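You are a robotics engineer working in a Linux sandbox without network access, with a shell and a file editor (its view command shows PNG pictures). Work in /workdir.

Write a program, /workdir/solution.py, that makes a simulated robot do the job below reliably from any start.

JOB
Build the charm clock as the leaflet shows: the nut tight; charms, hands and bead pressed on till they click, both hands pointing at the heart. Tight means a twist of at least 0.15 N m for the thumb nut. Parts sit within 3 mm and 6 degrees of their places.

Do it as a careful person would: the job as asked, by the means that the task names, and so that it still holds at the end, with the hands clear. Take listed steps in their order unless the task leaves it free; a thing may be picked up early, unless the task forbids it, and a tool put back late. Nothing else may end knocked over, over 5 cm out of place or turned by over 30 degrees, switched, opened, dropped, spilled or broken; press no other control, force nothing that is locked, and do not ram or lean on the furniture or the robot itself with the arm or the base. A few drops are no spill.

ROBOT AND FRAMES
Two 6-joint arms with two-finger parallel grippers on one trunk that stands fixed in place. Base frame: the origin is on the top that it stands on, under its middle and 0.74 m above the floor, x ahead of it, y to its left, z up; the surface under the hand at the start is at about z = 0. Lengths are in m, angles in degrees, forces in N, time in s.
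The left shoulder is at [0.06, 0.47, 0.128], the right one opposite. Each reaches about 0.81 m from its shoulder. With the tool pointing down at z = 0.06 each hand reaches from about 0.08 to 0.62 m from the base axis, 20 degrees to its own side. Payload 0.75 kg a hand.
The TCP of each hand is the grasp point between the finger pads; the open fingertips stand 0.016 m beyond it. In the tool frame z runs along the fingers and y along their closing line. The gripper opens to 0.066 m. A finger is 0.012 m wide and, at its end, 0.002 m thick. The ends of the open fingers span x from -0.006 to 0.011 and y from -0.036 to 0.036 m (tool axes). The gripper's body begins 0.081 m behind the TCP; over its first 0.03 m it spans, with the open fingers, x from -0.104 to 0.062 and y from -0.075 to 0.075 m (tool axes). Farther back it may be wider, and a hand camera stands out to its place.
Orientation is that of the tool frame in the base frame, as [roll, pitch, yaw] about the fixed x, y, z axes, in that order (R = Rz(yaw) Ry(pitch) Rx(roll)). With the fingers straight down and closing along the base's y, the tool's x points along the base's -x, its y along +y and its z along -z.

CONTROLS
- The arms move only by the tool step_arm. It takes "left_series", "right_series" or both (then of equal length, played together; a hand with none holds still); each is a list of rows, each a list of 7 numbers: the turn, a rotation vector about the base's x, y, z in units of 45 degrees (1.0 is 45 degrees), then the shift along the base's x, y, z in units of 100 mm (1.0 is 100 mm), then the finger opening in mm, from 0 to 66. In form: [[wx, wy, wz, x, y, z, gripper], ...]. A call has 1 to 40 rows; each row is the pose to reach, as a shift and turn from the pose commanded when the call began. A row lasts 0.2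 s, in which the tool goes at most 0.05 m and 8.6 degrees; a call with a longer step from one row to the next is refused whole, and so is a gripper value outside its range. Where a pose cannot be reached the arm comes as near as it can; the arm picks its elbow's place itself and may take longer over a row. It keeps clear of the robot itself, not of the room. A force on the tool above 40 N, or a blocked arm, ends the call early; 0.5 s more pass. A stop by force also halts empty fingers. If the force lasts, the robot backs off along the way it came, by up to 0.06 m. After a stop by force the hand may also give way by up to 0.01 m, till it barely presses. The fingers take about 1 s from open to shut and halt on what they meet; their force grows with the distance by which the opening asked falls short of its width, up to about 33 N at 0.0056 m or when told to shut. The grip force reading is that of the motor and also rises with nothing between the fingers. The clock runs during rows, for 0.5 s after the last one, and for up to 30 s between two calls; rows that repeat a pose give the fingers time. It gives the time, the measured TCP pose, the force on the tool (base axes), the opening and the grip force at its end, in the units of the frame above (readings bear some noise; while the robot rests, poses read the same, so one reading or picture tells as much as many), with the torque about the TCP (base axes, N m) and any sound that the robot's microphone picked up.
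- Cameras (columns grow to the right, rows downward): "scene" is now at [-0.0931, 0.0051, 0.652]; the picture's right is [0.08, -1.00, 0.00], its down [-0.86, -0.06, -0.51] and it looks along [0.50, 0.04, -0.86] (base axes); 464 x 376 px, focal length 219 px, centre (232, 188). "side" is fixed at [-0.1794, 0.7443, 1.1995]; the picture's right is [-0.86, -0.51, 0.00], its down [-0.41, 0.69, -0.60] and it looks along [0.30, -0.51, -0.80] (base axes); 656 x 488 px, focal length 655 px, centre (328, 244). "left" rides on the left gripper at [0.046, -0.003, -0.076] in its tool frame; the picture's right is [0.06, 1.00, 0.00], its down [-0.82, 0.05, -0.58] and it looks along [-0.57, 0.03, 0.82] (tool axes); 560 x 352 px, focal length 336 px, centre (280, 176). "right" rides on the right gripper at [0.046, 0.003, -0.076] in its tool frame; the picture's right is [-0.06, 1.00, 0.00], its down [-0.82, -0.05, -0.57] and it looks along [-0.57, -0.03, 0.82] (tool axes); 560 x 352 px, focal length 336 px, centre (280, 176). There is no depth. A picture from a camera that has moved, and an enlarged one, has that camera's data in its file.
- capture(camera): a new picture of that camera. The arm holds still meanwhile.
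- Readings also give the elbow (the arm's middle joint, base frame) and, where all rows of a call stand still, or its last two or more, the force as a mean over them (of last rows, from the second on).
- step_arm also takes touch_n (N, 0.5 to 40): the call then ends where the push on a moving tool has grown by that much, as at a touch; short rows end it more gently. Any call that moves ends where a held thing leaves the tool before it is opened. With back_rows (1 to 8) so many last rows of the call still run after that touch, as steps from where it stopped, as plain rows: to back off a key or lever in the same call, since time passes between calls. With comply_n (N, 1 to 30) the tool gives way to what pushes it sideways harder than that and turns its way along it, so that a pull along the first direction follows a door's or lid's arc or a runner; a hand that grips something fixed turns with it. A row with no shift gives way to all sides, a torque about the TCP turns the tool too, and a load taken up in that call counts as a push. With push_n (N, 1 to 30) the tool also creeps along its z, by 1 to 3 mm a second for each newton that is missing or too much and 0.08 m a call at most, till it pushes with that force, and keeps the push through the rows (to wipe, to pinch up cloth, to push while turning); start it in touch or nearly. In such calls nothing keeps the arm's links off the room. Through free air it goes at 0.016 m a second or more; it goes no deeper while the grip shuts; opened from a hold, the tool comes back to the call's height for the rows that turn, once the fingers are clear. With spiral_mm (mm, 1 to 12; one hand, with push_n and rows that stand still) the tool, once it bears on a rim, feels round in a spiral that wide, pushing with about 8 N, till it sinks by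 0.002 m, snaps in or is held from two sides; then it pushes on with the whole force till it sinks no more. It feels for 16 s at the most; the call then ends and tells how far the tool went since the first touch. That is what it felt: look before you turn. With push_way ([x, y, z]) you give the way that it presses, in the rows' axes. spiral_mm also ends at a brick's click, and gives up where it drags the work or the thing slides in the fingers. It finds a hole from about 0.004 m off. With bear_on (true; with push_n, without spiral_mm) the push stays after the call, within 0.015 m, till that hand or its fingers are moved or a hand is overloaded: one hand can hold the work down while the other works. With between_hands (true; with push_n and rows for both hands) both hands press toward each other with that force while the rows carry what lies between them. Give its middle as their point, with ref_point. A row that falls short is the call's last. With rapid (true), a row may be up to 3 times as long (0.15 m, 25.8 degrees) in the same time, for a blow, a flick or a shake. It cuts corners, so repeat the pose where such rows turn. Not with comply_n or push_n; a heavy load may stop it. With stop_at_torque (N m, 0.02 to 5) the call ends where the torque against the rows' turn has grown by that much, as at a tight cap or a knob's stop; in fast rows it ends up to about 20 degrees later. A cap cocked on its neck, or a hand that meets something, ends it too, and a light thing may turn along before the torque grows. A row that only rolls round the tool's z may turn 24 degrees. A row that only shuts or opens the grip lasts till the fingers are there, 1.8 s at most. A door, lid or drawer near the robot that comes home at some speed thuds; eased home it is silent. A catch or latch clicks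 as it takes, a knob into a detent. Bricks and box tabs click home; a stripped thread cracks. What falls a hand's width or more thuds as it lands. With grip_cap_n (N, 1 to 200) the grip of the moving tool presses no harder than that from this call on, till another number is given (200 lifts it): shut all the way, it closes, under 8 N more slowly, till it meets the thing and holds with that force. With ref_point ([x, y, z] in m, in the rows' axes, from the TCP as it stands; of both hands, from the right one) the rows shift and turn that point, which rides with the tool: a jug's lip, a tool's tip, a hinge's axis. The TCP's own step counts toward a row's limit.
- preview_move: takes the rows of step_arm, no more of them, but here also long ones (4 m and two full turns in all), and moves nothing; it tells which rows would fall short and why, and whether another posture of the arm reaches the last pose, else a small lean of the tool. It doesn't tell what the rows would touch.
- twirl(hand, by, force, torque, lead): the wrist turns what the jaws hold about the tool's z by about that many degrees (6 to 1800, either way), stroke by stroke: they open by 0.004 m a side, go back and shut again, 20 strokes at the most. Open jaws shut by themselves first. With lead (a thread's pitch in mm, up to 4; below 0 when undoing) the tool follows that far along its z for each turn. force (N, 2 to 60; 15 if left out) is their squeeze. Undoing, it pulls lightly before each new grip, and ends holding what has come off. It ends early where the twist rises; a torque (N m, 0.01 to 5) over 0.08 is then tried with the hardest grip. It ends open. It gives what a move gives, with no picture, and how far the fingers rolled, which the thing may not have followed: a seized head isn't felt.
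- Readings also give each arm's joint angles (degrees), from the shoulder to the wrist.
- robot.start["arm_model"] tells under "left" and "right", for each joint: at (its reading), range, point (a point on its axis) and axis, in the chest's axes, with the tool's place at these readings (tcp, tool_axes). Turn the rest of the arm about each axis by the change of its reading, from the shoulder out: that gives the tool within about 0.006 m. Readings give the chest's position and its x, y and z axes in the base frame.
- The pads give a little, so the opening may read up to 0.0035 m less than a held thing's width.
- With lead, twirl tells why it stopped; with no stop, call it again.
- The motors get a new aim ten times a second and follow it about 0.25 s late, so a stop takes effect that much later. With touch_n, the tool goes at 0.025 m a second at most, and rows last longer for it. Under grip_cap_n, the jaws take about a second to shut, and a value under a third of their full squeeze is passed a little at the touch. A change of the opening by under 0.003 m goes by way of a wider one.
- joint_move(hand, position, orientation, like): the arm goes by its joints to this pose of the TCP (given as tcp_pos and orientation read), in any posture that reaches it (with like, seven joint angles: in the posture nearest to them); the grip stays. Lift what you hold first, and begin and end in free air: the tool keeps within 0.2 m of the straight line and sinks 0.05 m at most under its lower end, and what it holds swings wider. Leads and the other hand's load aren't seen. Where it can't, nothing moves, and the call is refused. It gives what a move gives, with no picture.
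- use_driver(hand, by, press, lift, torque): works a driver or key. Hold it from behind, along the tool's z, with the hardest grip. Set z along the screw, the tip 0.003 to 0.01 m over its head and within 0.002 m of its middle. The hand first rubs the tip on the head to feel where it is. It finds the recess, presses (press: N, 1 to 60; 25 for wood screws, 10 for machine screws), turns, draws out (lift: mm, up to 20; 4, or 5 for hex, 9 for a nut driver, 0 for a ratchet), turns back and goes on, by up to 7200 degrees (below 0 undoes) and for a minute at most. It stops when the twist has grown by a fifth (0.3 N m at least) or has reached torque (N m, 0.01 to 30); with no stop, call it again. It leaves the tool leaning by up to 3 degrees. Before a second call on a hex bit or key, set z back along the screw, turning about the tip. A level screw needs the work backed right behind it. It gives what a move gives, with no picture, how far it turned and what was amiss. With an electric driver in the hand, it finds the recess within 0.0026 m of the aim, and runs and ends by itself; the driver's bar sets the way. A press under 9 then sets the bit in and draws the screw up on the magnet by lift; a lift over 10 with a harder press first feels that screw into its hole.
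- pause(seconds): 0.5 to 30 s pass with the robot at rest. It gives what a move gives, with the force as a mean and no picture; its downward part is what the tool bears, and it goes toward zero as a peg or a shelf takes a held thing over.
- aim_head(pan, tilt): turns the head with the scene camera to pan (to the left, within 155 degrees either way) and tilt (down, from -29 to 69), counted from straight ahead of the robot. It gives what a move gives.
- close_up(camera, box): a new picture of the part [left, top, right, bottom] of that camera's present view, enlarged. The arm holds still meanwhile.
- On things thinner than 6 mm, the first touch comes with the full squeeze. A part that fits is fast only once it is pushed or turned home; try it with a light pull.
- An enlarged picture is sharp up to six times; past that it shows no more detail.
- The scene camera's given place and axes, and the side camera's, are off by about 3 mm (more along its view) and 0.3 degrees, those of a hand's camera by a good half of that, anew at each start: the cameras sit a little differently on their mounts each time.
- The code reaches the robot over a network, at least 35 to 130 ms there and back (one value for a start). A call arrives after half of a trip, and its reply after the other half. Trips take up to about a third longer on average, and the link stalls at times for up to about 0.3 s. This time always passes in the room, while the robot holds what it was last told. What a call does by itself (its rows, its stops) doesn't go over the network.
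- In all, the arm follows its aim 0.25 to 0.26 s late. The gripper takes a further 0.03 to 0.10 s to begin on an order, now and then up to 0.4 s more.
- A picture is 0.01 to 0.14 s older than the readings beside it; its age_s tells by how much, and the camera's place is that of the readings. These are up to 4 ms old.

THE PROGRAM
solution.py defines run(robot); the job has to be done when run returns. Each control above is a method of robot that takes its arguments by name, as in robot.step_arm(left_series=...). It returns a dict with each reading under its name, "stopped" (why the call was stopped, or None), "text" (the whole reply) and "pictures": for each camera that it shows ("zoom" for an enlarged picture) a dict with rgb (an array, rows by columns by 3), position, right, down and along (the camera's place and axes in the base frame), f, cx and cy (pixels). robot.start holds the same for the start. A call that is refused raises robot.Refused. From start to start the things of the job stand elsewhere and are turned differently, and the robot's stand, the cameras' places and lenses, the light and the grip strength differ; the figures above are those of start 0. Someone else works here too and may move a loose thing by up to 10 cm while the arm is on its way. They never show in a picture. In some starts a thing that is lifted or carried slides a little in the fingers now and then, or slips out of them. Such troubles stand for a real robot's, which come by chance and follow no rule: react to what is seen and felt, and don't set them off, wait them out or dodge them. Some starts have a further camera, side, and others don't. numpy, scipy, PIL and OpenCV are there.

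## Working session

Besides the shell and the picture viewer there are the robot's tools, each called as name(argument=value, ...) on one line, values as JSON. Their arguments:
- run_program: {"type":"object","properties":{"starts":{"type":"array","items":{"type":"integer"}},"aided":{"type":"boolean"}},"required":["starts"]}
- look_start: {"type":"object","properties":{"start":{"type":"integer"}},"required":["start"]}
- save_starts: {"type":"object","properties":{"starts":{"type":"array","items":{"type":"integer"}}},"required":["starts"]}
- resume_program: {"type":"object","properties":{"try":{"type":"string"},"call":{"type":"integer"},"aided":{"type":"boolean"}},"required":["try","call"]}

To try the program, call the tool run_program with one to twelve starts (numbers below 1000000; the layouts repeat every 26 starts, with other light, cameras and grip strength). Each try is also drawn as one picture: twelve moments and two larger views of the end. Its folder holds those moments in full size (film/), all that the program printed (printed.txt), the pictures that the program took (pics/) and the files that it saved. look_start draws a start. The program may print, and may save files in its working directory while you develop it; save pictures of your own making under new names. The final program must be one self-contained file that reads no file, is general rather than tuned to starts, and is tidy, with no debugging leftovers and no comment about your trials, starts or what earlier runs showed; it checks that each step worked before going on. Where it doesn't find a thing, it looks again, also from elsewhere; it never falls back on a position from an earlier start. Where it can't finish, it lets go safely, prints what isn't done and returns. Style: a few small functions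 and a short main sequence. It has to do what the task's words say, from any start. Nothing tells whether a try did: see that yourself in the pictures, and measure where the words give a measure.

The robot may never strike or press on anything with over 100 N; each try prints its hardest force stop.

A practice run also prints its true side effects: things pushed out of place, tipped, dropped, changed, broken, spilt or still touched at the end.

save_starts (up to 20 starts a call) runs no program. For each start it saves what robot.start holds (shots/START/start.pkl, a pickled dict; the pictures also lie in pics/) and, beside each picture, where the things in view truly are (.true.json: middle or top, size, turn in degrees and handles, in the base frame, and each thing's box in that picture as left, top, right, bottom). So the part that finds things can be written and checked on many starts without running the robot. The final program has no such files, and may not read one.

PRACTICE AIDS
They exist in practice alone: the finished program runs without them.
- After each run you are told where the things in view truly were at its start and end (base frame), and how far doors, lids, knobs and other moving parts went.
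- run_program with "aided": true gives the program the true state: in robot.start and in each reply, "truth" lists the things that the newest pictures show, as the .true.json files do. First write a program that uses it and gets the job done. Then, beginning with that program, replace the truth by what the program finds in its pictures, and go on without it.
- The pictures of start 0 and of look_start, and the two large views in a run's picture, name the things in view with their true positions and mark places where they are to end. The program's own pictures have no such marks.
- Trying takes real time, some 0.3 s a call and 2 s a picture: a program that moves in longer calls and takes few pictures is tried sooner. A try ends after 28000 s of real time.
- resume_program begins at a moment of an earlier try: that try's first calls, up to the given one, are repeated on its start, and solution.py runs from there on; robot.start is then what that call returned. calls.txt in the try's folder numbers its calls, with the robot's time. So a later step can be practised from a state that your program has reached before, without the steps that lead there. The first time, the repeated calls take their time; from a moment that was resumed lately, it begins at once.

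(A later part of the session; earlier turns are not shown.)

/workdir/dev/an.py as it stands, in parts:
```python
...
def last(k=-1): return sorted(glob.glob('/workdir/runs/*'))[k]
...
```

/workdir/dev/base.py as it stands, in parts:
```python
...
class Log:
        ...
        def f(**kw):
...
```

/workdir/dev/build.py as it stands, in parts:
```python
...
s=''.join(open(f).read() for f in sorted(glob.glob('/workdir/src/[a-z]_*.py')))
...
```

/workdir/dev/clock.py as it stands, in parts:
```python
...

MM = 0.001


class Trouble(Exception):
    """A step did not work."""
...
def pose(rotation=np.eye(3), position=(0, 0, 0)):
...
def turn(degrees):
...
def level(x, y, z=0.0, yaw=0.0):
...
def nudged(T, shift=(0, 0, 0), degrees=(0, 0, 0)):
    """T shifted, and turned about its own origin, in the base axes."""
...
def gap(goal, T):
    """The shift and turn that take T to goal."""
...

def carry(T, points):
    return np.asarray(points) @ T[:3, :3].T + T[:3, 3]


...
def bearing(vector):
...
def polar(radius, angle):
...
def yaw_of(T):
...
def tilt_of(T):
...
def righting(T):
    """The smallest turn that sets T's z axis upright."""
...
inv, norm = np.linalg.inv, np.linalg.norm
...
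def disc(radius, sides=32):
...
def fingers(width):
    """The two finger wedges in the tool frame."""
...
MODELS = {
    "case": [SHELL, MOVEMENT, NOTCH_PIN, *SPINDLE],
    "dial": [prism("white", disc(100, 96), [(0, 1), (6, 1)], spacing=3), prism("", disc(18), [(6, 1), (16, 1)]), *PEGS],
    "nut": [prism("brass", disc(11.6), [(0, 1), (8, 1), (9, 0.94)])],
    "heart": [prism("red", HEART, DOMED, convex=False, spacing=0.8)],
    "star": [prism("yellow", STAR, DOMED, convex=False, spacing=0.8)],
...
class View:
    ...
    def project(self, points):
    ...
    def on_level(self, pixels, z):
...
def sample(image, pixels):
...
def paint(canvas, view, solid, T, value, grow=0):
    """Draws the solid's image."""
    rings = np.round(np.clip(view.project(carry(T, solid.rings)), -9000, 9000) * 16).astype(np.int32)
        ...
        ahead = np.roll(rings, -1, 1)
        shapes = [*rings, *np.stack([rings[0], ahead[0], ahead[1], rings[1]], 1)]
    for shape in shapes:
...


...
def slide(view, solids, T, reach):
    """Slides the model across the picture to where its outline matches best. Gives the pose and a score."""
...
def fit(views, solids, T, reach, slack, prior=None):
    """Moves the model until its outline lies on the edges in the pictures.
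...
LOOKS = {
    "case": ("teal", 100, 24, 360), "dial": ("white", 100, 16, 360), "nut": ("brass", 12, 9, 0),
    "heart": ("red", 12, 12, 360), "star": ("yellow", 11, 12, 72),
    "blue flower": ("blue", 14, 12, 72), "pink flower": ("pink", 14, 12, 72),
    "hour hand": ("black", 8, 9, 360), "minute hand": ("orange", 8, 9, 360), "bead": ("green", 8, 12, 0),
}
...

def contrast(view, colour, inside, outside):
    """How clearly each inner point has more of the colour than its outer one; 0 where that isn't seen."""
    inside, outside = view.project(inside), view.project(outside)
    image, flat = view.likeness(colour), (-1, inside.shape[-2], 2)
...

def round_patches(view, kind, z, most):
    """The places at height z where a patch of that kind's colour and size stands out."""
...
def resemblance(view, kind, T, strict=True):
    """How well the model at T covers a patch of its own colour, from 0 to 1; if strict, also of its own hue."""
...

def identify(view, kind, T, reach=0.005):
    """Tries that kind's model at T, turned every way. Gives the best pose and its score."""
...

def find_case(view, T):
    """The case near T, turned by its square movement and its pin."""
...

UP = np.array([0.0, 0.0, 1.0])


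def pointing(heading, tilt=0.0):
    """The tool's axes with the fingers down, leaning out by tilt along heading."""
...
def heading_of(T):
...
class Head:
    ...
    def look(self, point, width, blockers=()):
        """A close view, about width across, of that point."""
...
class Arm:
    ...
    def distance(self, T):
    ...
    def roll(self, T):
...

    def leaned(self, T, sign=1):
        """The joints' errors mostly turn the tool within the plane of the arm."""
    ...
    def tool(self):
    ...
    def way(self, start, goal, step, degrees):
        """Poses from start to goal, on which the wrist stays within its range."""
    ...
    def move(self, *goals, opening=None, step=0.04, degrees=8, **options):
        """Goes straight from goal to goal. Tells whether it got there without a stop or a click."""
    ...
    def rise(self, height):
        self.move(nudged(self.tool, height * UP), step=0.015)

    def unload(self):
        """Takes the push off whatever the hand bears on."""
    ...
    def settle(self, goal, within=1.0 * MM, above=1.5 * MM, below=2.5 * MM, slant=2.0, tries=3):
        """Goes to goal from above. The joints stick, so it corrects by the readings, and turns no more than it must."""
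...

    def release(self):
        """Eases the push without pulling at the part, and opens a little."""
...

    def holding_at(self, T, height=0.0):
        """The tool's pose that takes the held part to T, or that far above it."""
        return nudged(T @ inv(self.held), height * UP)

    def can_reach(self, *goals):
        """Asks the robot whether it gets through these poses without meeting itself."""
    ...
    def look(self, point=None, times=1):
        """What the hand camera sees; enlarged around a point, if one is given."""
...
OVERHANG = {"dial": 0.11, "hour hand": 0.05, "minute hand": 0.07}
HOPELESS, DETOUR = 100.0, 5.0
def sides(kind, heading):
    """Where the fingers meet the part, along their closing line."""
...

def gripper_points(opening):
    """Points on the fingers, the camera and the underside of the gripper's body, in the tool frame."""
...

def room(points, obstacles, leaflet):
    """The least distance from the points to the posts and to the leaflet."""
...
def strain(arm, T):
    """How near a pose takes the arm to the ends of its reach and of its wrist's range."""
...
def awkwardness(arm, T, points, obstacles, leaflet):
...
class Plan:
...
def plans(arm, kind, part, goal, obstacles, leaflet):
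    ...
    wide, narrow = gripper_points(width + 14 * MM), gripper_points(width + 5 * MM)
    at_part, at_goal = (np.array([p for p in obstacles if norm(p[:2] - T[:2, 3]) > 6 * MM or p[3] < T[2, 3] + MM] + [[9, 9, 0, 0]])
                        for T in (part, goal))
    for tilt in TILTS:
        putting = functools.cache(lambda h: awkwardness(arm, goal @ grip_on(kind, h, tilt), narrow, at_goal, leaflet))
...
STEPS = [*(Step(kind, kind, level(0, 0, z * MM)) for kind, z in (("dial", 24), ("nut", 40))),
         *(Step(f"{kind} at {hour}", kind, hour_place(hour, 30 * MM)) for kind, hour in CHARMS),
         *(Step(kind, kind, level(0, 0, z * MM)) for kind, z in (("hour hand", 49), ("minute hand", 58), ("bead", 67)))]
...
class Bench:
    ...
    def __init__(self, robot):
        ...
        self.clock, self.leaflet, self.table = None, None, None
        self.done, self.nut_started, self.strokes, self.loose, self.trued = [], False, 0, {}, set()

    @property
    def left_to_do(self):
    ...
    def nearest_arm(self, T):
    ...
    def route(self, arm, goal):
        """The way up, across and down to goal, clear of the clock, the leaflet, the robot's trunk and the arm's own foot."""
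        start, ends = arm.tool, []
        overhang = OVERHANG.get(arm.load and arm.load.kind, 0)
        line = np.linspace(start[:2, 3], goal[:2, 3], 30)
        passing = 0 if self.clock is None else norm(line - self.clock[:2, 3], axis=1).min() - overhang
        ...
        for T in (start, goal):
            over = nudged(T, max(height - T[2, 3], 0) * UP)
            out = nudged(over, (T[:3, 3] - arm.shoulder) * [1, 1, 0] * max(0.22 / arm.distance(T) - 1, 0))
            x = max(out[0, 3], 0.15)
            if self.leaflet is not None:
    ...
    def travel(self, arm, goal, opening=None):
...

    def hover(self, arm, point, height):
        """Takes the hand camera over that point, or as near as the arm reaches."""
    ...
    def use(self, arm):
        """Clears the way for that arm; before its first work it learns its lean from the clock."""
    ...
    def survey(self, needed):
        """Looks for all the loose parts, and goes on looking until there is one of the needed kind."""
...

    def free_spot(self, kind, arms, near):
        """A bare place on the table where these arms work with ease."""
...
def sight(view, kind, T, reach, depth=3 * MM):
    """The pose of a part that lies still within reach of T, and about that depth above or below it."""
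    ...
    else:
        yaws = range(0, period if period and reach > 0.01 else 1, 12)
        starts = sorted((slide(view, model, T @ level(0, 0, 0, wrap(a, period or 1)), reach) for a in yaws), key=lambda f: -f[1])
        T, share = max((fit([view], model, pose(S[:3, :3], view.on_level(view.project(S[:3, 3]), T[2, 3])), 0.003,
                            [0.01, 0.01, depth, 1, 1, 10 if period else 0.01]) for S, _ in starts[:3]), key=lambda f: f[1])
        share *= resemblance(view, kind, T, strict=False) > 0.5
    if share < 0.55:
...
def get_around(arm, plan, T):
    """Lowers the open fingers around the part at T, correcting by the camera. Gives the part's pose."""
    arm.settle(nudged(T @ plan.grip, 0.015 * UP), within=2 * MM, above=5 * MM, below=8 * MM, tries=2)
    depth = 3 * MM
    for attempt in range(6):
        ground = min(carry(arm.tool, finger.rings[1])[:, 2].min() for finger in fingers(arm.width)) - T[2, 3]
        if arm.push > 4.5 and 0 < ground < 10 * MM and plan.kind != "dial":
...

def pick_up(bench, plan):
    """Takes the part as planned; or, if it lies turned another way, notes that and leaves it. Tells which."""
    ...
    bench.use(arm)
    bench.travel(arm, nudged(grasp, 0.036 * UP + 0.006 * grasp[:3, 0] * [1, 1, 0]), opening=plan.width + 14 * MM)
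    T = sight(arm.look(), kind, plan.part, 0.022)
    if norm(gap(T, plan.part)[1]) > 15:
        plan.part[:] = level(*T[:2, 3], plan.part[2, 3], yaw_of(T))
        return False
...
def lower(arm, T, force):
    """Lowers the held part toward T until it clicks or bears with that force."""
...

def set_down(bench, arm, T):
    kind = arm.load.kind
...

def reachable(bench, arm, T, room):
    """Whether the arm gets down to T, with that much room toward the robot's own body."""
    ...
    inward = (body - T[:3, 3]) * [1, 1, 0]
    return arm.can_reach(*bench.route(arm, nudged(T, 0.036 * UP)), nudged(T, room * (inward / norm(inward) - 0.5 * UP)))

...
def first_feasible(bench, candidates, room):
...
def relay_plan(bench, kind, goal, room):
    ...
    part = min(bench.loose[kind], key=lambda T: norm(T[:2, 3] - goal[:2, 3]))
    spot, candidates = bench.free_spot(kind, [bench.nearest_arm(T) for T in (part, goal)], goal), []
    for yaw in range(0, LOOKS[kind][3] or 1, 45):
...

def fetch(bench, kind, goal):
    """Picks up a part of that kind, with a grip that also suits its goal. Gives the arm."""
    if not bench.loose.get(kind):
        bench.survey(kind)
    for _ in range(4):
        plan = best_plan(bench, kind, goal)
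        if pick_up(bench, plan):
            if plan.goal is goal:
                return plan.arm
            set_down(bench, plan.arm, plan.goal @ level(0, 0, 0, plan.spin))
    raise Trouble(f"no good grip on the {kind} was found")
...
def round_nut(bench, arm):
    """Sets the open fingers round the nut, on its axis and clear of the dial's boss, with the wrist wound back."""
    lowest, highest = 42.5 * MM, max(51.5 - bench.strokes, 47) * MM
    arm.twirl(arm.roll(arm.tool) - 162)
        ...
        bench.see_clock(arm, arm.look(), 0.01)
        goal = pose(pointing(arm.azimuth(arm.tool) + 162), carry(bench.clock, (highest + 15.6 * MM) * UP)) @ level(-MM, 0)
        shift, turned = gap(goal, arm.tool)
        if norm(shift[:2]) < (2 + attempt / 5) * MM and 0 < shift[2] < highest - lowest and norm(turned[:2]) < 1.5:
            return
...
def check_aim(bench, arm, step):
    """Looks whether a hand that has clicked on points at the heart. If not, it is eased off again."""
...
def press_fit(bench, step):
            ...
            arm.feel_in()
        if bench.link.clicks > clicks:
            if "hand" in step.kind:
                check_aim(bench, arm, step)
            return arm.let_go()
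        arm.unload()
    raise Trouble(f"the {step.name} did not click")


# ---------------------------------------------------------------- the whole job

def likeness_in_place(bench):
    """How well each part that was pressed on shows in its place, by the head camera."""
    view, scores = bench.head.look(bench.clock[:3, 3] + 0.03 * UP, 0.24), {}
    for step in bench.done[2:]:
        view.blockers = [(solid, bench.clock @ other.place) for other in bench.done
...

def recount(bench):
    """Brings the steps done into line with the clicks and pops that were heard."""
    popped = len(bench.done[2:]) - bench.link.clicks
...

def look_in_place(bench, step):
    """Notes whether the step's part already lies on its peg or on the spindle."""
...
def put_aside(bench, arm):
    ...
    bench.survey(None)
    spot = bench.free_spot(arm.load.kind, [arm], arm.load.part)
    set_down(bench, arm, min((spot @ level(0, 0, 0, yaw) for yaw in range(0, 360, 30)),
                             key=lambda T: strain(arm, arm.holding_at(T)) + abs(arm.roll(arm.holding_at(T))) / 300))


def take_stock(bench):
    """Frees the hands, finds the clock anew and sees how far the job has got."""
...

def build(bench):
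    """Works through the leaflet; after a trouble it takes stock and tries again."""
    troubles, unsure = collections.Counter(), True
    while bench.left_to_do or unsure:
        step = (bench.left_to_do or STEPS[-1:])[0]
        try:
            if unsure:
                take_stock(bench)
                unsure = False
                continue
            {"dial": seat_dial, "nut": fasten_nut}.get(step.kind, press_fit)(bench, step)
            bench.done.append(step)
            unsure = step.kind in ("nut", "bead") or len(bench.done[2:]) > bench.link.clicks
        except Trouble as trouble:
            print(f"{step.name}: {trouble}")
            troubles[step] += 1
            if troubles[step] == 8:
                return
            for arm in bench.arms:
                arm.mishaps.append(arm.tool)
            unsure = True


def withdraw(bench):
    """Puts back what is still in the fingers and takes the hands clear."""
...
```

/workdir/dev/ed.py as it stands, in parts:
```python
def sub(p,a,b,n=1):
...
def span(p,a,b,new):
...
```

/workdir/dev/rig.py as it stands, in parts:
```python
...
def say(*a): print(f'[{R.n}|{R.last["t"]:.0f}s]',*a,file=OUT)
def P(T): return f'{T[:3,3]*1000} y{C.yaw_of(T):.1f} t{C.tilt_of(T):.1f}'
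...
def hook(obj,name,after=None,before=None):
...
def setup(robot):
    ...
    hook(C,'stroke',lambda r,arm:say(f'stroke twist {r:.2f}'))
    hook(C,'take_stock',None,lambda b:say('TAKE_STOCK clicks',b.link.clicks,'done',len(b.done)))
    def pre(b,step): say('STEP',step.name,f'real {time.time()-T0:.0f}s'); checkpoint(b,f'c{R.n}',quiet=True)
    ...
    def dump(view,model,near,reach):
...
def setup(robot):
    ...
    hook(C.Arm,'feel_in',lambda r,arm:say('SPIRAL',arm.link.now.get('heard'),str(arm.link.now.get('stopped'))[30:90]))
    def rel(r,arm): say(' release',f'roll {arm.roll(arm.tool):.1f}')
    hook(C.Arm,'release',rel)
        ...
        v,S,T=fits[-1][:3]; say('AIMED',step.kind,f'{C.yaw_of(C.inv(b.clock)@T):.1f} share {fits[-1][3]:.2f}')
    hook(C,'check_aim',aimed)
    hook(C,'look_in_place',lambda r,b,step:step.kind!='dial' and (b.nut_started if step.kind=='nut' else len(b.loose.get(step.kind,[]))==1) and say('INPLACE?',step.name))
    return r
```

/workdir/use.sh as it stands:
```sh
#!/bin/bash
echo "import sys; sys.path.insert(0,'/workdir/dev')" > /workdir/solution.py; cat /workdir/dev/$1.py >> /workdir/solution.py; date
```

View /workdir/m.png

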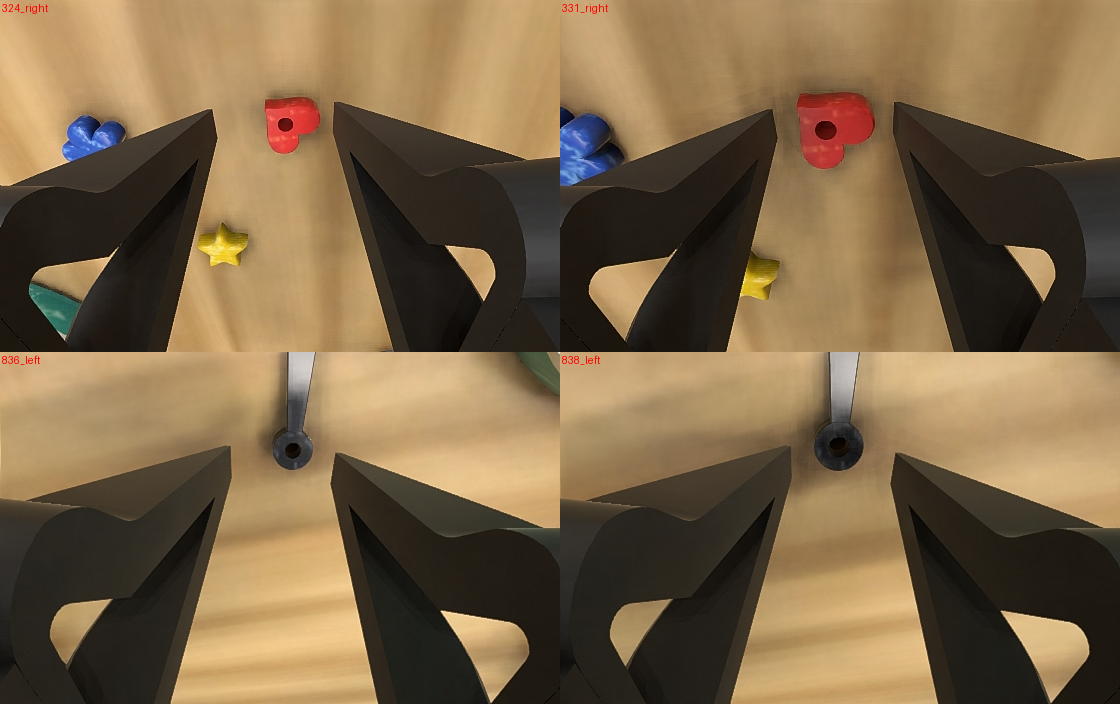

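```bash
cd /workdir && cp -r src src_bak039 && cat dev/build.py && python3 - <<'E'
import sys; sys.path.insert(0,'dev')
from ed import *
# ---- geometry
sub('src/a_geometry.py','''def carry(T, points):''','''def moved_like(T, seen):
    """T, slid and turned in the level plane to where it was seen."""
    shift, turned = gap(seen, T)
    return nudged(T, shift * [1, 1, 0], turned * UP)


def carry(T, points):''')
sub('src/a_geometry.py','MM = 0.001\n','MM = 0.001\nUP = np.array([0.0, 0.0, 1.0])\n')
sub('src/e_robot.py','UP = np.array([0.0, 0.0, 1.0])\n\n\n','')
# ---- vision
sub('src/c_vision.py','''        shapes = [*rings, *np.stack([rings[0], ahead[0], ahead[1], rings[1]], 1)]''',
'''        sides = np.stack([rings[:-1], ahead[:-1], ahead[1:], rings[1:]], 2)[:1 if T[2, 2] > 0.9 else None]
        shapes = [*rings, *sides.reshape(-1, 4, 2)]''')
# ---- finding
sub('src/d_finding.py','''

def contrast(view''','''
# The sides, as bearings in a part's own frame, over which it tips; and its pitch where it lies on its head.
VALLEYS, ALL_ROUND = range(18, 360, 72), range(0, 360, 30)
EDGES = {"nut": ALL_ROUND, "bead": ALL_ROUND, "heart": (0, 135, 225), "star": VALLEYS,
         "blue flower": VALLEYS, "pink flower": VALLEYS, "hour hand": (0,), "minute hand": (0,)}
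ON_HEAD = collections.defaultdict(lambda: 180, {"hour hand": 171.7, "minute hand": 174.5})


def lowest(kind, T):
    points = np.vstack([carry(T, solid.rings).reshape(-1, 3) for solid in MODELS[kind]])
    return points[points[:, 2] < points[:, 2].min() + 0.01 * MM].mean(0)


def lying(kind, place, pitch, edge):
    """The pose of a part on a level place, pitched from upright over that edge."""
    R = turn([0, pitch, 0]) @ turn([0, 0, -edge])
    return place @ pose(R, -R[:, 2] * [1, 1, 0] * LOOKS[kind][2] * MM / 2 - lowest(kind, pose(R))[2] * UP)


def contrast(view''')
span('src/d_finding.py','def identify','def find_case','''def refit(view, kind, T):
    """The pose near T that suits the picture, and its score."""
    T, share = fit([view], MODELS[kind], T, 0.002, [0.02, 0.02, 0.004, 1, 1, 20])
    return T, np.sqrt(share) * resemblance(view, kind, T)


def hole_shows(view, kind, T):
    """How clearly a hole shows in that face of the part which is turned to the camera, less how clearly it should."""
    eye = carry(inv(T), view.pose[:3, 3])
    ring = carry(T, np.c_[disc((7.5 if kind == "nut" else 5.5) * MM, 12), np.full(12, (eye[2] > 0) * LOOKS[kind][2] * MM)])
    dark = np.median(contrast(view, "black", 0.2 * ring + 0.8 * ring.mean(0), ring))
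    return dark, abs(eye[2]) / norm(eye), eye[2] < 0 or kind == "nut"


def identify(view, kind, T, reach=0.005):
    """Tries that kind's model at T, turned every way about the vertical. Gives the best pose and its score."""
    solids, period = MODELS[kind], LOOKS[kind][3] if abs(T[2, 2]) > 0.5 else 360
    yaws = np.arange(0, max(period, 1), 18 if period == 72 else 30)
    if "hand" in kind:
        yaws, line = np.arange(0, 360, 2), np.linspace(0.014, 0.042, 8)[:, None] * [1, 0, 0] + [0, 0, 0.002]
        middle, *sides = (np.array([carry(nudged(T, degrees=a * UP), line + [0, y, 0]) for a in yaws])
                          for y in (0, 0.009, -0.009))
        yaws = [yaws[np.minimum(*(contrast(view, solids[0].colour, middle, s) for s in sides)).sum(1).argmax()]]
    T, _ = max((slide(view, solids, nudged(T, degrees=a * UP), reach) for a in yaws), key=lambda found: found[1])
    T, score = refit(view, kind, T)
    if kind == "nut" and T[2, 2] > 0.5:
        top = carry(T, np.c_[disc(7.5 * MM, 12), np.full(12, 9 * MM)])
        score *= contrast(view, "black", 0.2 * top + 0.8 * top.mean(0), top).mean() > 0.15
    return T, score


def stances(kind, place):
    """The ways in which a part may have come to lie on a level place: on its foot, its head or its edge."""
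    edges = [edge for edge in EDGES[kind] if edge <= LOOKS[kind][3] and "hand" not in kind]
    return [place, *[lying(kind, place, ON_HEAD[kind], 0)] * (kind != "nut"), *(lying(kind, place, 90, edge) for edge in edges)]


def how_it_lies(views, kind, place):
    """The pose and score of a part that may have tumbled, from one or more views of its place."""
    guesses = [identify(views[0], kind, T, 0.008)[0] for T in stances(kind, place)]
    guesses += [nudged(T, T[:3, 2] * LOOKS[kind][2] * MM, 180 * UP) for T in guesses if abs(T[2, 2]) < 0.5]
    found = []
    for T in guesses:
        scores = []
        for view in views:
            T, score = refit(view, kind, slide(view, MODELS[kind], T, 0.008)[0])
            dark, facing, expected = hole_shows(view, kind, T)
            scores.append(score - ("hand" not in kind) * min(facing, 0.5) * 0.5 * abs(np.clip(dark / 0.5, 0, 1) - expected))
        found.append((T, np.mean(scores)))
    return max(found, key=lambda f: f[1])


def spot(view, kind, z=0.0):
    """The small parts of that kind that lie at height z in the picture, with their scores."""
    found = [identify(view, kind, T) for T in round_patches(view, kind, z, 7)
             if "hand" in kind or resemblance(view, kind, T)]
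    return [(T, score) for T, score in found if score > 0.4]


''')
# ---- robot
sub('src/e_robot.py','''    def leaned(self''','''    def above(self, T, height):
        """T, raised. Beside the arm's own foot the way up slants outward, since the shoulder overhangs."""
        outward = (T[:3, 3] - self.shoulder) * [1, 1, 0] / self.distance(T)
        return nudged(T, height * (UP + outward * np.interp(self.distance(T), [0.15, 0.19], [0.6, 0])))

    def leaned(self''')
sub('src/e_robot.py','self.move(nudged(self.tool, height * UP), step=0.015)','self.move(self.above(self.tool, height), step=0.015)')
span('src/e_robot.py','    def release','    def holding_at','''    def release(self, wider=7 * MM):
        """Eases the push without pulling at the part, and opens a little."""
        self.load = None
        if self.push > 6:
            self.rise(0.4 * self.push * MM)
        if not self.opening:
            self.grip(max(self.width, 0.01) + wider)

    def let_go(self, wider=7 * MM):
        self.release(wider)
        self.rise(0.04)

''')
sub('src/e_robot.py','return nudged(T @ inv(self.held), height * UP)','return self.above(T @ inv(self.held), height)')
# ---- planning
sub('src/f_planning.py','''    at_part, at_goal = (np.array([p for p in obstacles if norm(p[:2] - T[:2, 3]) > 6 * MM or p[3] < T[2, 3] + MM] + [[9, 9, 0, 0]])
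                        for T in (part, goal))
''','''    at_part, at_goal = apart_from(obstacles, part), apart_from(obstacles, goal)
''')
sub('src/f_planning.py','''def room(points''','''def apart_from(obstacles, T):
    """The posts without those that a part at T stands for or sits on."""
    own = (norm(obstacles[:, :2] - T[:2, 3], axis=1) < 6 * MM) & (obstacles[:, 3] > T[2, 3] + MM)
    return obstacles[~own]


def room(points''')
sub('src/f_planning.py','''def gripper_points''','''def tumbled_grip(kind, pitch, edge, heading, tilt):
    """The same for a part that lies pitched over that edge: the pads on its widest place, closing along the axis of its pitch."""
    R = turn([0, 0, edge]) @ turn([0, -pitch, 0]) @ pointing(heading, tilt)
    widest = 4.5 if kind == "star" else 2.5 if "flower" in kind else 0
    height = 5 if pitch == 90 else LOOKS[kind][2] - 5.5 - abs(tilt) / 15
    pads = np.r_[polar(-widest * MM, edge) + polar(np.mean(sides(kind, edge)), edge + 90), height * MM]
    return pose(R, pads - R @ [3, 0, 12.6] * MM)


def gripper_points''')
# ---- bench
sub('src/g_bench.py','''        self.done, self.nut_started, self.strokes, self.loose, self.trued = [], False, 0, {}, set()
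''','''        self.done, self.nut_started, self.strokes = [], False, 0
        self.loose, self.tumbled, self.doubted, self.trued = {}, set(), collections.Counter(), set()
''')
sub('src/g_bench.py','''        overhang = OVERHANG.get(arm.load and arm.load.kind, 0)
''','''        overhang = 0.13 if min(tilt_of(start), tilt_of(goal)) < 143.5 else OVERHANG.get(arm.load and arm.load.kind, 0)
''')
sub('src/g_bench.py','''            over = nudged(T, max(height - T[2, 3], 0) * UP)
            out = nudged(over, (T[:3, 3] - arm.shoulder) * [1, 1, 0] * max(0.22 / arm.distance(T) - 1, 0))
''','''            over = arm.above(T, max(height - T[2, 3], 0))
            out = nudged(over, (over[:3, 3] - arm.shoulder) * [1, 1, 0] * max(0.22 / arm.distance(over) - 1, 0))
''')
span('src/g_bench.py','    def hover','    def use','''    def hover(self, arm, point, height, aside=0):
        """Takes the hand camera over that point, or as near as the arm reaches, facing away from the shoulder or aside."""
        heading = bearing(point[:2] - arm.shoulder[:2]) + aside
        toward = point[:2] - polar(0.05, heading) - arm.shoulder[:2]
        point = arm.shoulder[:2] + polar(np.clip(norm(toward), 0.2, 0.54), bearing(toward))
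        self.travel(arm, pose(pointing(heading, 0 if aside else 10), (*point, height)), opening=0.066)
        return arm.look()

''')
span('src/g_bench.py','    def free_spot',None,'''    def clutter(self, points):
        """How little the table looks bare under these points."""
        colours = sample(self.table.rgb, self.table.project(points * [1, 1, 0])[None])[0]
        usual = np.median(colours, 0)
        return (norm(colours - usual, axis=1).max() / norm(usual) / 0.15) ** 2

    def free_spots(self, kind, arms, near):
        """Places on the table, beginning with the bare ones where these arms work with ease."""
        radius, obstacles = max(0.04, OVERHANG.get(kind, 0) + 0.005), self.obstacles()
        patch = np.vstack([np.c_[disc(r, 60), np.zeros(60)] for r in np.arange(0, radius, 0.004)])

        def cost(T):
            crowded = room(carry(T, patch), obstacles, self.leaflet) < 0.01 or norm(T[:2, 3] - self.clock[:2, 3]) < 0.165
            reach = sum(max(0, abs(arm.distance(T) - 0.4) - 0.1) ** 2 for arm in arms) / 0.06 ** 2
            return self.clutter(carry(T, patch)) + HOPELESS * crowded + reach + 3 * norm(T[:2, 3] - near[:2, 3])

        return sorted((level(x, y) for x in np.arange(0.15, 0.46, 0.025) for y in np.arange(-0.4, 0.41, 0.025)), key=cost)
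''')
# ---- steps
h='src/h_steps.py'
sub(h,'''        yaws = range(0, period if period and reach > 0.01 else 1, 12)
''','''        yaws = range(0, period if period and reach > 0.01 and tilt_of(T) < 45 else 1, 12)
        slack = [0.01, 0.01, depth, 1, 1, 10 if period or tilt_of(T) > 45 else 0.01]
''')
sub(h,'''        T, share = max((fit([view], model, pose(S[:3, :3], view.on_level(view.project(S[:3, 3]), T[2, 3])), 0.003,
                            [0.01, 0.01, depth, 1, 1, 10 if period else 0.01]) for S, _ in starts[:3]), key=lambda f: f[1])
''','''        starts = [pose(S[:3, :3], view.on_level(view.project(S[:3, 3]), T[2, 3])) for S, _ in starts[:3]]
        T, share = max((fit([view], model, S, 0.003, slack) for S in starts), key=lambda f: f[1])
''')
sub(h,'arm.settle(nudged(T @ plan.grip, 0.015 * UP), within','arm.settle(arm.above(T @ plan.grip, 0.015 if tilt_of(T) < 45 else 0.02), within')
sub(h,"for finger in fingers(arm.width)) - T[2, 3]","for finger in fingers(arm.width)) - lowest(plan.kind, T)[2]")
sub(h,'bench.travel(arm, nudged(grasp, 0.036 * UP + 0.006 * grasp[:3, 0] * [1, 1, 0]), opening','bench.travel(arm, viewpoint(arm, grasp), opening')
sub(h,'''def pick_up(''','''def viewpoint(arm, grasp):
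    """The pose from which the hand camera shows a part before it is gripped."""
    return nudged(arm.above(grasp, 0.036), 0.006 * grasp[:3, 0] * [1, 1, 0] * (arm.distance(grasp) > 0.15))


def pick_up(''')
sub(h,'sight(arm.look(), kind, plan.part, 0.022)','sight(arm.look(), kind, plan.part, 0.025)')
sub(h,'plan.part[:] = level(*T[:2, 3], plan.part[2, 3], yaw_of(T))','plan.part[:] = moved_like(plan.part, T)')
span(h,'def set_down','def reachable','''def toppled(kind, T):
    """Where a part comes to lie that is let go at T."""
    pivot = level(*lowest(kind, T))
    return T if tilt_of(T) > 80 else pivot @ pose(turn(righting(T))) @ inv(pivot) @ T


def set_down(bench, arm, T):
    kind = arm.load.kind
    bench.travel(arm, arm.holding_at(T, 0.02))
    lower(arm, T, 5)
    bench.loose.setdefault(kind, []).append(toppled(kind, moved_like(T, arm.tool @ arm.held)))
    arm.let_go(14 * MM)


''')
sub(h,'bench.route(arm, nudged(T, 0.036 * UP))','bench.route(arm, viewpoint(arm, T))')
sub(h,'bench.free_spot(kind, [bench.nearest_arm(T) for T in (part, goal)], goal), []','bench.free_spots(kind, [bench.nearest_arm(T) for T in (part, goal)], goal)[0], []')
sub(h,'''def fetch(bench, kind, goal):''','''def inspect(bench, kind, T):
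    """Looks from two sides how a part lies."""
    arm, place = bench.nearest_arm(T), level(*carry(T, LOOKS[kind][2] * MM / 2 * UP)[:2], lowest(kind, T)[2])
    bench.use(arm)
    aside = 45 if arm.distance(T) > 0.25 else 135
    views = [bench.hover(arm, place[:3, 3], place[2, 3] + 0.055, way * aside) for way in (1, -1)]
    near = [P for P in round_patches(views[0], kind, place[2, 3], 5) if norm(gap(P, place)[0]) < 0.03]
    T, score = max((how_it_lies(views, kind, P) for P in [place, *near[:2]]), key=lambda f: f[1])
    if score < 0.55:
        raise Trouble(f"the {kind} is not where it was")
    return nudged(T, (place[2, 3] - lowest(kind, T)[2]) * UP)


def tipping_plans(bench, arm, kind, part):
    """Ways of taking a tumbled part to a free spot: tipped there toward upright, or else laid to suit that."""
    pitch = 90 if tilt_of(part) < 135 else ON_HEAD[kind]
    tilt, tipped = (-25, 25) if pitch == 90 else (-38, 68 if "hand" in kind else 92)
    edges = [edge for edge in EDGES[kind] if pitch > 90 or part[2, :2] @ polar(1, edge) < -0.98]
    obstacles, points = apart_from(bench.obstacles(), part), gripper_points(0.04)

    def cost(T):
        body = carry(T, points[points[:, 2] < -0.04])
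        low = body[body[:, 2] < 0.05]
        return awkwardness(arm, T, points, obstacles, bench.leaflet) + (len(low) and bench.clutter(low) / 2 + abs(np.cos(np.radians(arm.roll(T)))))

    ways = [(0, edge, tumbled_grip(kind, pitch, edge, 0, tilt), tipped) for edge in edges]
    ways += [(3 * DETOUR, edge, tumbled_grip(kind, pitch, edge, heading, slant), pitch)
             for edge in edges for heading in (0, 180) for slant in (0, 20, -20)]
    ways = sorted(((extra + cost(part @ grip), edge, grip, then) for extra, edge, grip, then in ways), key=lambda way: way[0])
    spots = bench.free_spots(kind, [arm], part)[:30:2]
    for taking, edge, grip, then in ways[:4]:
        for place in (spot @ level(0, 0, 0, yaw) for spot in spots for yaw in ALL_ROUND if taking < HOPELESS):
            goal = lying(kind, place, then, edge)
            onward = (then == pitch) * cost(goal @ tumbled_grip(kind, pitch, edge, 0, tilt))
            turning = abs(arm.roll(goal @ grip) - arm.roll(part @ grip)) / 200
            yield Plan(taking + cost(goal @ grip) + onward + turning, arm, kind, part, goal, grip, 0)


def set_upright(bench, kind, part):
    """Tips a part that lies on its head onto its edge, and one on its edge onto its foot."""
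    for _ in range(7):
        part[:] = inspect(bench, kind, part)
        if tilt_of(part) < 45:
            part[:] = level(*part[:3, 3], yaw_of(part))
            return
        candidates = [plan for arm in bench.arms for plan in tipping_plans(bench, arm, kind, part) if plan.cost < HOPELESS]
        plan = first_feasible(bench, sorted(candidates, key=lambda plan: plan.cost), 5 * MM)
        if plan is None:
            raise Trouble(f"the tumbled {kind} is out of reach")
        if pick_up(bench, plan):
            set_down(bench, plan.arm, plan.goal)
            part = bench.loose[kind][-1]
    raise Trouble(f"the {kind} could not be set upright")


def fetch(bench, kind, goal):''')
sub(h,'''        bench.survey(kind)
    for _ in range(4):
''','''        bench.survey(kind)
    if kind in bench.tumbled:
        for part in list(bench.loose[kind]):
            set_upright(bench, kind, part)
        bench.tumbled.remove(kind)
    for _ in range(5):
''')
sub(h,'''        if bench.link.clicks > clicks:
            if "hand" in step.kind:
                check_aim(bench, arm, step)
            return arm.let_go()
        arm.unload()
    raise Trouble(f"the {step.name} did not click")
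''','''        if bench.link.clicks > clicks:
            break
        arm.unload()
    else:
        raise Trouble(f"the {step.name} did not click")
    if arm.push < 7:
        arm.move(nudged(arm.tool, -3.5 * MM * UP))
    if "hand" in step.kind:
        check_aim(bench, arm, step)
    spare = room(carry(arm.tool, gripper_points(arm.width)), bench.obstacles(), bench.leaflet)
    arm.let_go(np.clip(2 * spare - 6 * MM, 7 * MM, 14 * MM))
    if bench.link.clicks <= clicks:
        raise Trouble(f"the {step.name} popped off again")
''')
sub(h,'lowest, highest = 42.5 * MM, max(51.5 - bench.strokes, 47) * MM','low, high = 42.5 * MM, max(51.5 - bench.strokes, 47) * MM')
sub(h,'(highest + 15.6','(high + 15.6'); sub(h,'highest - lowest','high - low',2)
# ---- main
m='src/i_main.py'
span(m,'def recount','def look_in_place','''def recount(bench, last):
    """Brings the steps done into line with the clicks and pops that were heard.

    A part that popped is missing from its place or else lies loose on it, most likely near the last step's.
    """
    popped = len(bench.done[2:]) - bench.link.clicks
    if popped < 0:
        bench.done += bench.left_to_do[:1]
    if popped > 0:
        scores = likeness_in_place(bench)
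        suspects = sorted(scores, key=lambda step: (scores[step] > 0.45, bench.doubted[step], step is last,
                                                    norm(gap(step.place, last.place)[0])))
        bench.doubted.update(suspects[:popped])
        bench.done = [step for step in bench.done if step not in suspects[:popped]]


''')
sub(m,'bench.free_spot(arm.load.kind, [arm], arm.load.part)','bench.free_spots(arm.load.kind, [arm], arm.load.part)[0]')
sub(m,'''    set_down(bench, arm, min((spot @ level(0, 0, 0, yaw) for yaw in range(0, 360, 30)),
                             key=lambda T: strain(arm, arm.holding_at(T)) + abs(arm.roll(arm.holding_at(T))) / 300))
''','''    stance = nudged(arm.load.part, -np.r_[arm.load.part[:2, 3], lowest(arm.load.kind, arm.load.part)[2]])
    set_down(bench, arm, min((spot @ level(0, 0, 0, yaw) @ stance for yaw in ALL_ROUND),
                             key=lambda T: strain(arm, arm.holding_at(T)) + abs(arm.roll(arm.holding_at(T))) / 300))
''')
sub(m,'def take_stock(bench):','def take_stock(bench, last):'); sub(m,'    recount(bench)\n','    recount(bench, last)\n')
span(m,'def build','def withdraw','''def build(bench):
    """Works through the leaflet; after a trouble it takes stock and tries again."""
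    tries, unsure, step = collections.Counter(), True, STEPS[0]
    while (bench.left_to_do or unsure) and tries[step] < 10:
        try:
            if unsure:
                take_stock(bench, step)
                unsure = False
                continue
            step = bench.left_to_do[0]
            {"dial": seat_dial, "nut": fasten_nut}.get(step.kind, press_fit)(bench, step)
            bench.done.append(step)
            unsure = step.kind in ("nut", "bead") or len(bench.done[2:]) > bench.link.clicks
        except Trouble as trouble:
            print(f"{step.name}: {trouble}")
            bench.tumbled |= {step.kind} & EDGES.keys()
            for arm in bench.arms:
                arm.mishaps.append(arm.tool)
            unsure = True
        tries[step] += 1


''')
sub('dev/rig.py',"hook(C,'take_stock',None,lambda b:say","hook(C,'take_stock',None,lambda b,*a:say")
sub('dev/rig.py',"    def rel(r,arm): say","    def rel(r,arm,*a): say")
sub('dev/rig.py',"    hook(C,'check_aim',aimed)\n","""    hook(C,'check_aim',aimed)
    def insp(r,b,kind,T):
        ts=[t for t in R.log[-1][3].get('truth') or [] if np.linalg.norm(np.array(t['centre'][:2])-r[:2,3])<0.035]
        say('INSPECT',kind,P(r),[(t['name'],t['yaw'],t['tilt']) for t in ts])
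    hook(C,'inspect',insp)
    def hil(r,views,kind,place):
        os.makedirs('hl',exist_ok=True); say(f' lies {r[1]:.2f}',P(r[0]))
        pickle.dump(dict(kind=kind,place=place,truth=R.log[-1][3].get('truth'),views=[dict(rgb=(v.rgb*255).round().astype(np.uint8),pose=v.pose,f=v.f,centre=v.centre,blockers=[(s.rings,s.convex,T) for s,T in v.blockers]) for v in views]),open(f'hl/{R.n:04d}_{len(os.listdir("hl"))}.pkl','wb'))
    hook(C,'how_it_lies',hil)
""")
E
python3 dev/build.py && python3 -c "
import sys; sys.path.insert(0,'dev')
import clock as C, numpy as np
np.set_printoptions(precision=1,suppress=True)
for k in C.EDGES:
    pts=C.gripper_points(0.03); e=list(C.EDGES[k])[0]
    for pitch,tilt,then in ((C.ON_HEAD[k],-38,68 if 'hand' in k else 92),(90,-25,25)):
        g=C.tumbled_grip(k,pitch,e,0,tilt); out=[]
        for p in (pitch,then):
            T=C.lying(k,np.eye(4),p,e)@g; P=C.carry(T,pts)[:,2]*1000
            out.append((round(180-C.tilt_of(T)),round(C.heading_of(T)),round(P[pts[:,2]>-0.04].min(),1),round(P[pts[:,2]<-0.05].min(),1)))
        print(k,pitch,out,len(C.stances(k,np.eye(4))))
"
```

```text
import glob
s=''.join(open(f).read() for f in sorted(glob.glob('/workdir/src/[a-z]_*.py')))
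open('/workdir/dev/clock.py','w').write(s.rstrip()+'\n')
nut 180 [(38, 0, np.float64(2.8), np.float64(15.9)), (50, 0, np.float64(5.8), np.float64(14.3))] 2
nut 90 [(25, 0, np.float64(6.9), np.float64(51.2)), (40, 0, np.float64(3.7), np.float64(28.9))] 2
bead 180 [(38, 0, np.float64(2.8), np.float64(15.9)), (50, 0, np.float64(2.2), np.float64(10.7))] 3
bead 90 [(25, 0, np.float64(3.3), np.float64(47.6)), (40, 0, np.float64(2.2), np.float64(27.4))] 3
heart 180 [(38, 0, np.float64(2.8), np.float64(15.9)), (50, 0, np.float64(5.4), np.float64(13.9))] 5
heart 90 [(25, 0, np.float64(6.5), np.float64(50.8)), (40, 0, np.float64(3.6), np.float64(28.7))] 5
star 180 [(38, 0, np.float64(2.8), np.float64(15.9)), (50, 0, np.float64(10.6), np.float64(19.1))] 3
star 90 [(25, 0, np.float64(11.8), np.float64(56.1)), (40, 0, np.float64(5.8), np.float64(31.0))] 3
blue flower 180 [(38, 0, np.float64(2.8), np.float64(15.9)), (50, 0, np.float64(9.6), np.float64(18.1))] 3
blue flower 90 [(25, 0, np.float64(10.7), np.float64(55.0)), (40, 0, np.float64(5.3), np.float64(30.5))] 3
pink flower 180 [(38, 0, np.float64(2.8), np.float64(15.9)), (50, 0, np.float64(9.6), np.float64(18.1))] 3
pink flower 90 [(25, 0, np.float64(10.7), np.float64(55.0)), (40, 0, np.float64(5.3), np.float64(30.5))] 3
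hour hand 171.7 [(38, 0, np.float64(3.8), np.float64(17.0)), (66, 0, np.float64(36.9), np.float64(18.9))] 2
hour hand 90 [(25, 0, np.float64(41.3), np.float64(85.6)), (40, 0, np.float64(18.3), np.float64(43.4))] 2
minute hand 174.5 [(38, 0, np.float64(3.5), np.float64(16.6)), (68, 0, np.float64(59.2), np.float64(36.6))] 2
minute hand 90 [(25, 0, np.float64(65.3), np.float64(109.6)), (40, 0, np.float64(28.4), np.float64(53.6))] 2
```

```bash
cd /workdir && cat > dev/t8.py <<'E'
from rig import *
import rig
def dropper(todo,seed=0):
    rng=np.random.default_rng(seed); fetch=C.fetch; tilts=C.TILTS
    def f(b,kind,goal):
        if not todo.get(kind): return fetch(b,kind,goal)
        t=todo[kind].pop(0)
        if not b.loose.get(kind): b.survey(kind)
        if kind in b.tumbled:
            for part in list(b.loose[kind]): C.set_upright(b,kind,part)
            b.tumbled.remove(kind)
        arm=b.nearest_arm(b.loose[kind][0]); spot=b.free_spots(kind,[arm],b.loose[kind][0])[0]
        C.TILTS=(-32,)
        try: arm=fetch(b,kind,spot)
        finally: C.TILTS=tilts
        az=C.bearing(spot[:3,3]-arm.shoulder); pts=C.gripper_points(0.04); opts=[]
        for h in (90,-90,60,-60,120,-120):
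            T=C.pose(C.pointing(az+h,t),spot[:3,3]); T[2,3]=max(0.03-C.carry(T,pts)[:,2].min(),0.03+C.OVERHANG.get(kind,0))
            opts.append((C.awkwardness(arm,T,pts,b.obstacles(),b.leaflet)+rng.random(),T))
        for c,T in sorted(opts,key=lambda o:o[0]):
            if arm.can_reach(*b.route(arm,T)): break
        b.travel(arm,T); say('DROP',kind,t,P(arm.tool@arm.held)); arm.release(0.02); arm.rise(0.06)
        raise C.Trouble('dropped on purpose')
    C.fetch=f
@guarded
def run(robot):
    dropper({'nut':[90],'heart':[90],'star':[90,60],'blue flower':[90],'hour hand':[90],'minute hand':[90],'bead':[90]})
    C.run(robot)
E
./use.sh t8
```

```text
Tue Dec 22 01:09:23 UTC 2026
```

run_program(starts=[0], aided=true)

```text
start 0: the program ran to its end; ended at 1484 s after 1581 calls; force stops 0; side effects: none; picture: runs/040_start0/film.png
truly, at the start (base frame, m): clock case middle [0.332, 0.007, 0.037], turned -88.0 degrees; clock dial middle [0.426, 0.399, 0.008], turned 109.0 degrees; thumb nut middle [0.11, 0.134, 0.005], turned 129.0 degrees; flower charm middle [0.274, -0.132, 0.006], turned -31.0 degrees; star charm middle [0.235, -0.249, 0.006], turned 113.0 degrees; flower charm middle [0.163, -0.308, 0.006], turned -154.0 degrees; heart charm middle [0.281, -0.312, 0.006], turned -57.0 degrees; flower charm middle [0.284, -0.19, 0.006], turned -45.0 degrees; flower charm middle [0.288, -0.255, 0.006], turned -20.0 degrees; star charm middle [0.364, -0.326, 0.006], turned 6.0 degrees; flower charm middle [0.29, -0.405, 0.006], turned 88.0 degrees; flower charm middle [0.344, -0.188, 0.006], turned -57.0 degrees; star charm middle [0.449, -0.269, 0.006], turned -176.0 degrees; flower charm middle [0.461, -0.342, 0.006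], turned -176.0 degrees; flower charm middle [0.525, -0.309, 0.006], turned 111.0 degrees; hour hand middle [0.168, 0.091, 0.005], turned 10.0 degrees
truly, at the end (base frame, m): clock case middle [0.33, 0.01, 0.037], turned -81.0 degrees; clock dial middle [0.33, 0.01, 0.032], turned -81.0 degrees; thumb nut middle [0.33, 0.01, 0.044], turned 148.0 degrees; flower charm middle [0.358, 0.079, 0.036], turned -9.0 degrees; star charm middle [0.256, -0.001, 0.036], turned 136.0 degrees; flower charm middle [0.376, -0.047, 0.036], turned -152.0 degrees; heart charm middle [0.403, 0.022, 0.036], turned -81.0 degrees; flower charm middle [0.285, 0.068, 0.036], turned -8.0 degrees; flower charm middle [0.401, -0.016, 0.036], turned -8.0 degrees; star charm middle [0.319, 0.085, 0.036], turned 64.0 degrees; flower charm middle [0.272, -0.036, 0.036], turned 136.0 degrees; flower charm middle [0.262, 0.036, 0.036], turned -8.0 degrees; star charm middle [0.341, -0.062, 0.036], turned 135.0 degrees; flower charm middle [0.303, -0.059, 0.036], turned -153.0 degrees; flower charm middle [0.387, 0.058, 0.036], turned 136.0 degrees; hour hand middle [0.294, 0.2, 0.007], turned 33.0 degrees
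nut: the nut is not where it was
heart at 12: dropped on purpose
star at 3: dropped on purpose
star at 3: dropped on purpose
blue flower at 1: dropped on purpose
hour hand: dropped on purpose
hour hand: no loose hour hand was found
hour hand: no loose hour hand was found
hour hand: no loose hour hand was found
hour hand: no loose hour hand was found
hour hand: no loose hour hand was found
hour hand: no loose hour hand was found
hour hand: no loose hour hand was found
hour hand: no loose hour hand was found
hour hand: no loose hour hand was found
Not done: hour hand, minute hand, bead
```

```bash
cd /workdir && cat > dev/g.sh <<'E'
#!/bin/bash
# g.sh RUN [first last] : tumbling-related lines
awk -F'[\\[|]' -v a=${2:-0} -v b=${3:-99999} '$2>=a && $2<=b' /workdir/runs/$1/out.txt | grep -E "${PAT:-DROP|INSPECT|SET_DOWN|PICK.*t(9|1[0-9][0-9]|8)[0-9.]+ head|!! (press_fit|fasten|seat|take)|EVENT|Error|TILTED}" | cut -c1-150
E
chmod +x dev/g.sh; dev/g.sh 040_start0 | uniq -f1 | head -60
```

```text
[73|65s] !! fasten_nut the nut is not where it was
[90|87s] INSPECT nut [106.8 135.8   0.0] y21.6 t0.2 [('thumb nut', 129.0, 0)]
[245|266s] DROP heart 90 [ 195.9 -203.3   99.5] y-144.3 t123.4
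[246|267s] EVENT thud None
[247|268s] !! press_fit dropped on purpose
[250|272s] TILTED heart charm [0.189, -0.151, 0.008] 90
[290|295s] INSPECT heart [ 181.8 -142.2    8.5] y-153.4 t92.5 [('heart charm', 23.0, 90)]
[292|295s] PICK heart right cost 5.6 at [ 181.8 -142.2    8.5] y-153.4 t92.5 heading -66 tilt -65 spin 0
[306|314s] SET_DOWN heart [ 172.5 -250.0    3.4] y-132.2 t25.0
[323|345s] INSPECT heart [ 175.2 -245.5    0.0] y-133.8 t0.2 [('heart charm', 138.0, 0)]
[363|397s] DROP star 90 [ 386.9 -211.2   95.6] y-179.4 t122.0
[365|400s] !! press_fit dropped on purpose
[369|408s] TILTED star charm [0.334, -0.355, 0.006] 180
[383|423s] INSPECT star [ 334.4 -353.3   12.1] y-120.7 t179.1 [('star charm', -174.0, 180)]
[385|423s] PICK star right cost 4.6 at [ 334.4 -353.3   12.1] y-120.7 t179.1 heading -103 tilt -38 spin 0
[393|437s] SET_DOWN star [ 194.0 -125.0   12.3] y-83.9 t92.0
[408|462s] INSPECT star [ 194.3 -118.3   12.1] y-89.8 t90.2 [('star charm', -88.0, 90)]
[410|462s] PICK star right cost 0.6 at [ 194.3 -118.3   12.1] y-89.8 t90.2 heading 1 tilt -65 spin 0
[420|475s] SET_DOWN star [ 147.5 -200.0    5.1] y-19.7 t25.0
[436|500s] INSPECT star [ 150.9 -194.5    0.1] y52.1 t0.3 [('star charm', -109.0, 0)]
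[440|509s] INSPECT star [ 361.3 -325.1    0.1] y22.4 t0.5 [('star charm', 6.0, 0)]
[444|518s] INSPECT star [ 232.1 -247.5    0.1] y57.6 t0.5 [('star charm', 113.0, 0)]
[461|546s] DROP star 60 [ 405.4 -285.0   45.9] y-151.0 t91.8
[463|548s] !! press_fit dropped on purpose
[480|570s] INSPECT star [ 385.9 -245.3    0.1] y-8.1 t0.3 [('star charm', 119.0, 0)]
[484|578s] INSPECT star [ 361.6 -325.0    0.1] y22.3 t0.5 [('star charm', 6.0, 0)]
[488|588s] INSPECT star [ 232.1 -247.7    0.1] y57.8 t0.6 [('star charm', 113.0, 0)]
[581|689s] DROP blue flower 90 [ 155.9 -147.0   97.4] y-144.6 t121.9
[583|692s] !! press_fit dropped on purpose
[586|699s] TILTED flower charm [0.248, -0.168, 0.006] 180
[600|714s] INSPECT blue flower [ 341.0 -185.4    0.2] y32.0 t1.0 [('flower charm', -57.0, 0)]
[604|724s] INSPECT blue flower [ 281.9 -251.2    0.2] y-4.1 t0.8 [('flower charm', -21.0, 0)]
[608|733s] INSPECT blue flower [ 244.5 -166.2   12.0] y-168.7 t179.9 [('flower charm', 66.0, 180)]
[610|733s] PICK blue flower right cost 1.8 at [ 244.5 -166.2   12.0] y-168.7 t179.9 heading -223 tilt -38 spin 0
[619|751s] SET_DOWN blue flower [ 400.0 -331.0   13.2] y178.5 t92.0
[633|773s] INSPECT blue flower [ 393.3 -322.8   13.0] y-2.8 t90.6 [('flower charm', 0.0, 90)]
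[635|773s] PICK blue flower right cost 0.5 at [ 393.3 -322.8   13.0] y-2.8 t90.6 heading 89 tilt -65 spin 0
[644|789s] SET_DOWN blue flower [ 201.3 -227.2    5.5] y100.3 t25.0
[657|808s] INSPECT blue flower [ 189.9 -221.2    0.1] y29.9 t0.5 [('flower charm', 13.0, 0)]
[661|817s] INSPECT blue flower [ 461.5 -341.6    0.3] y56.3 t1.2 [('flower charm', -176.0, 0)]
[879|1039s] DROP hour hand 90 [207.6 187.1 100.1] y176.9 t122.4
[881|1041s] !! press_fit dropped on purpose
[884|1048s] TILTED hour hand [0.294, 0.2, 0.007] 90
[955|1092s] !! press_fit no loose hour hand was found
```

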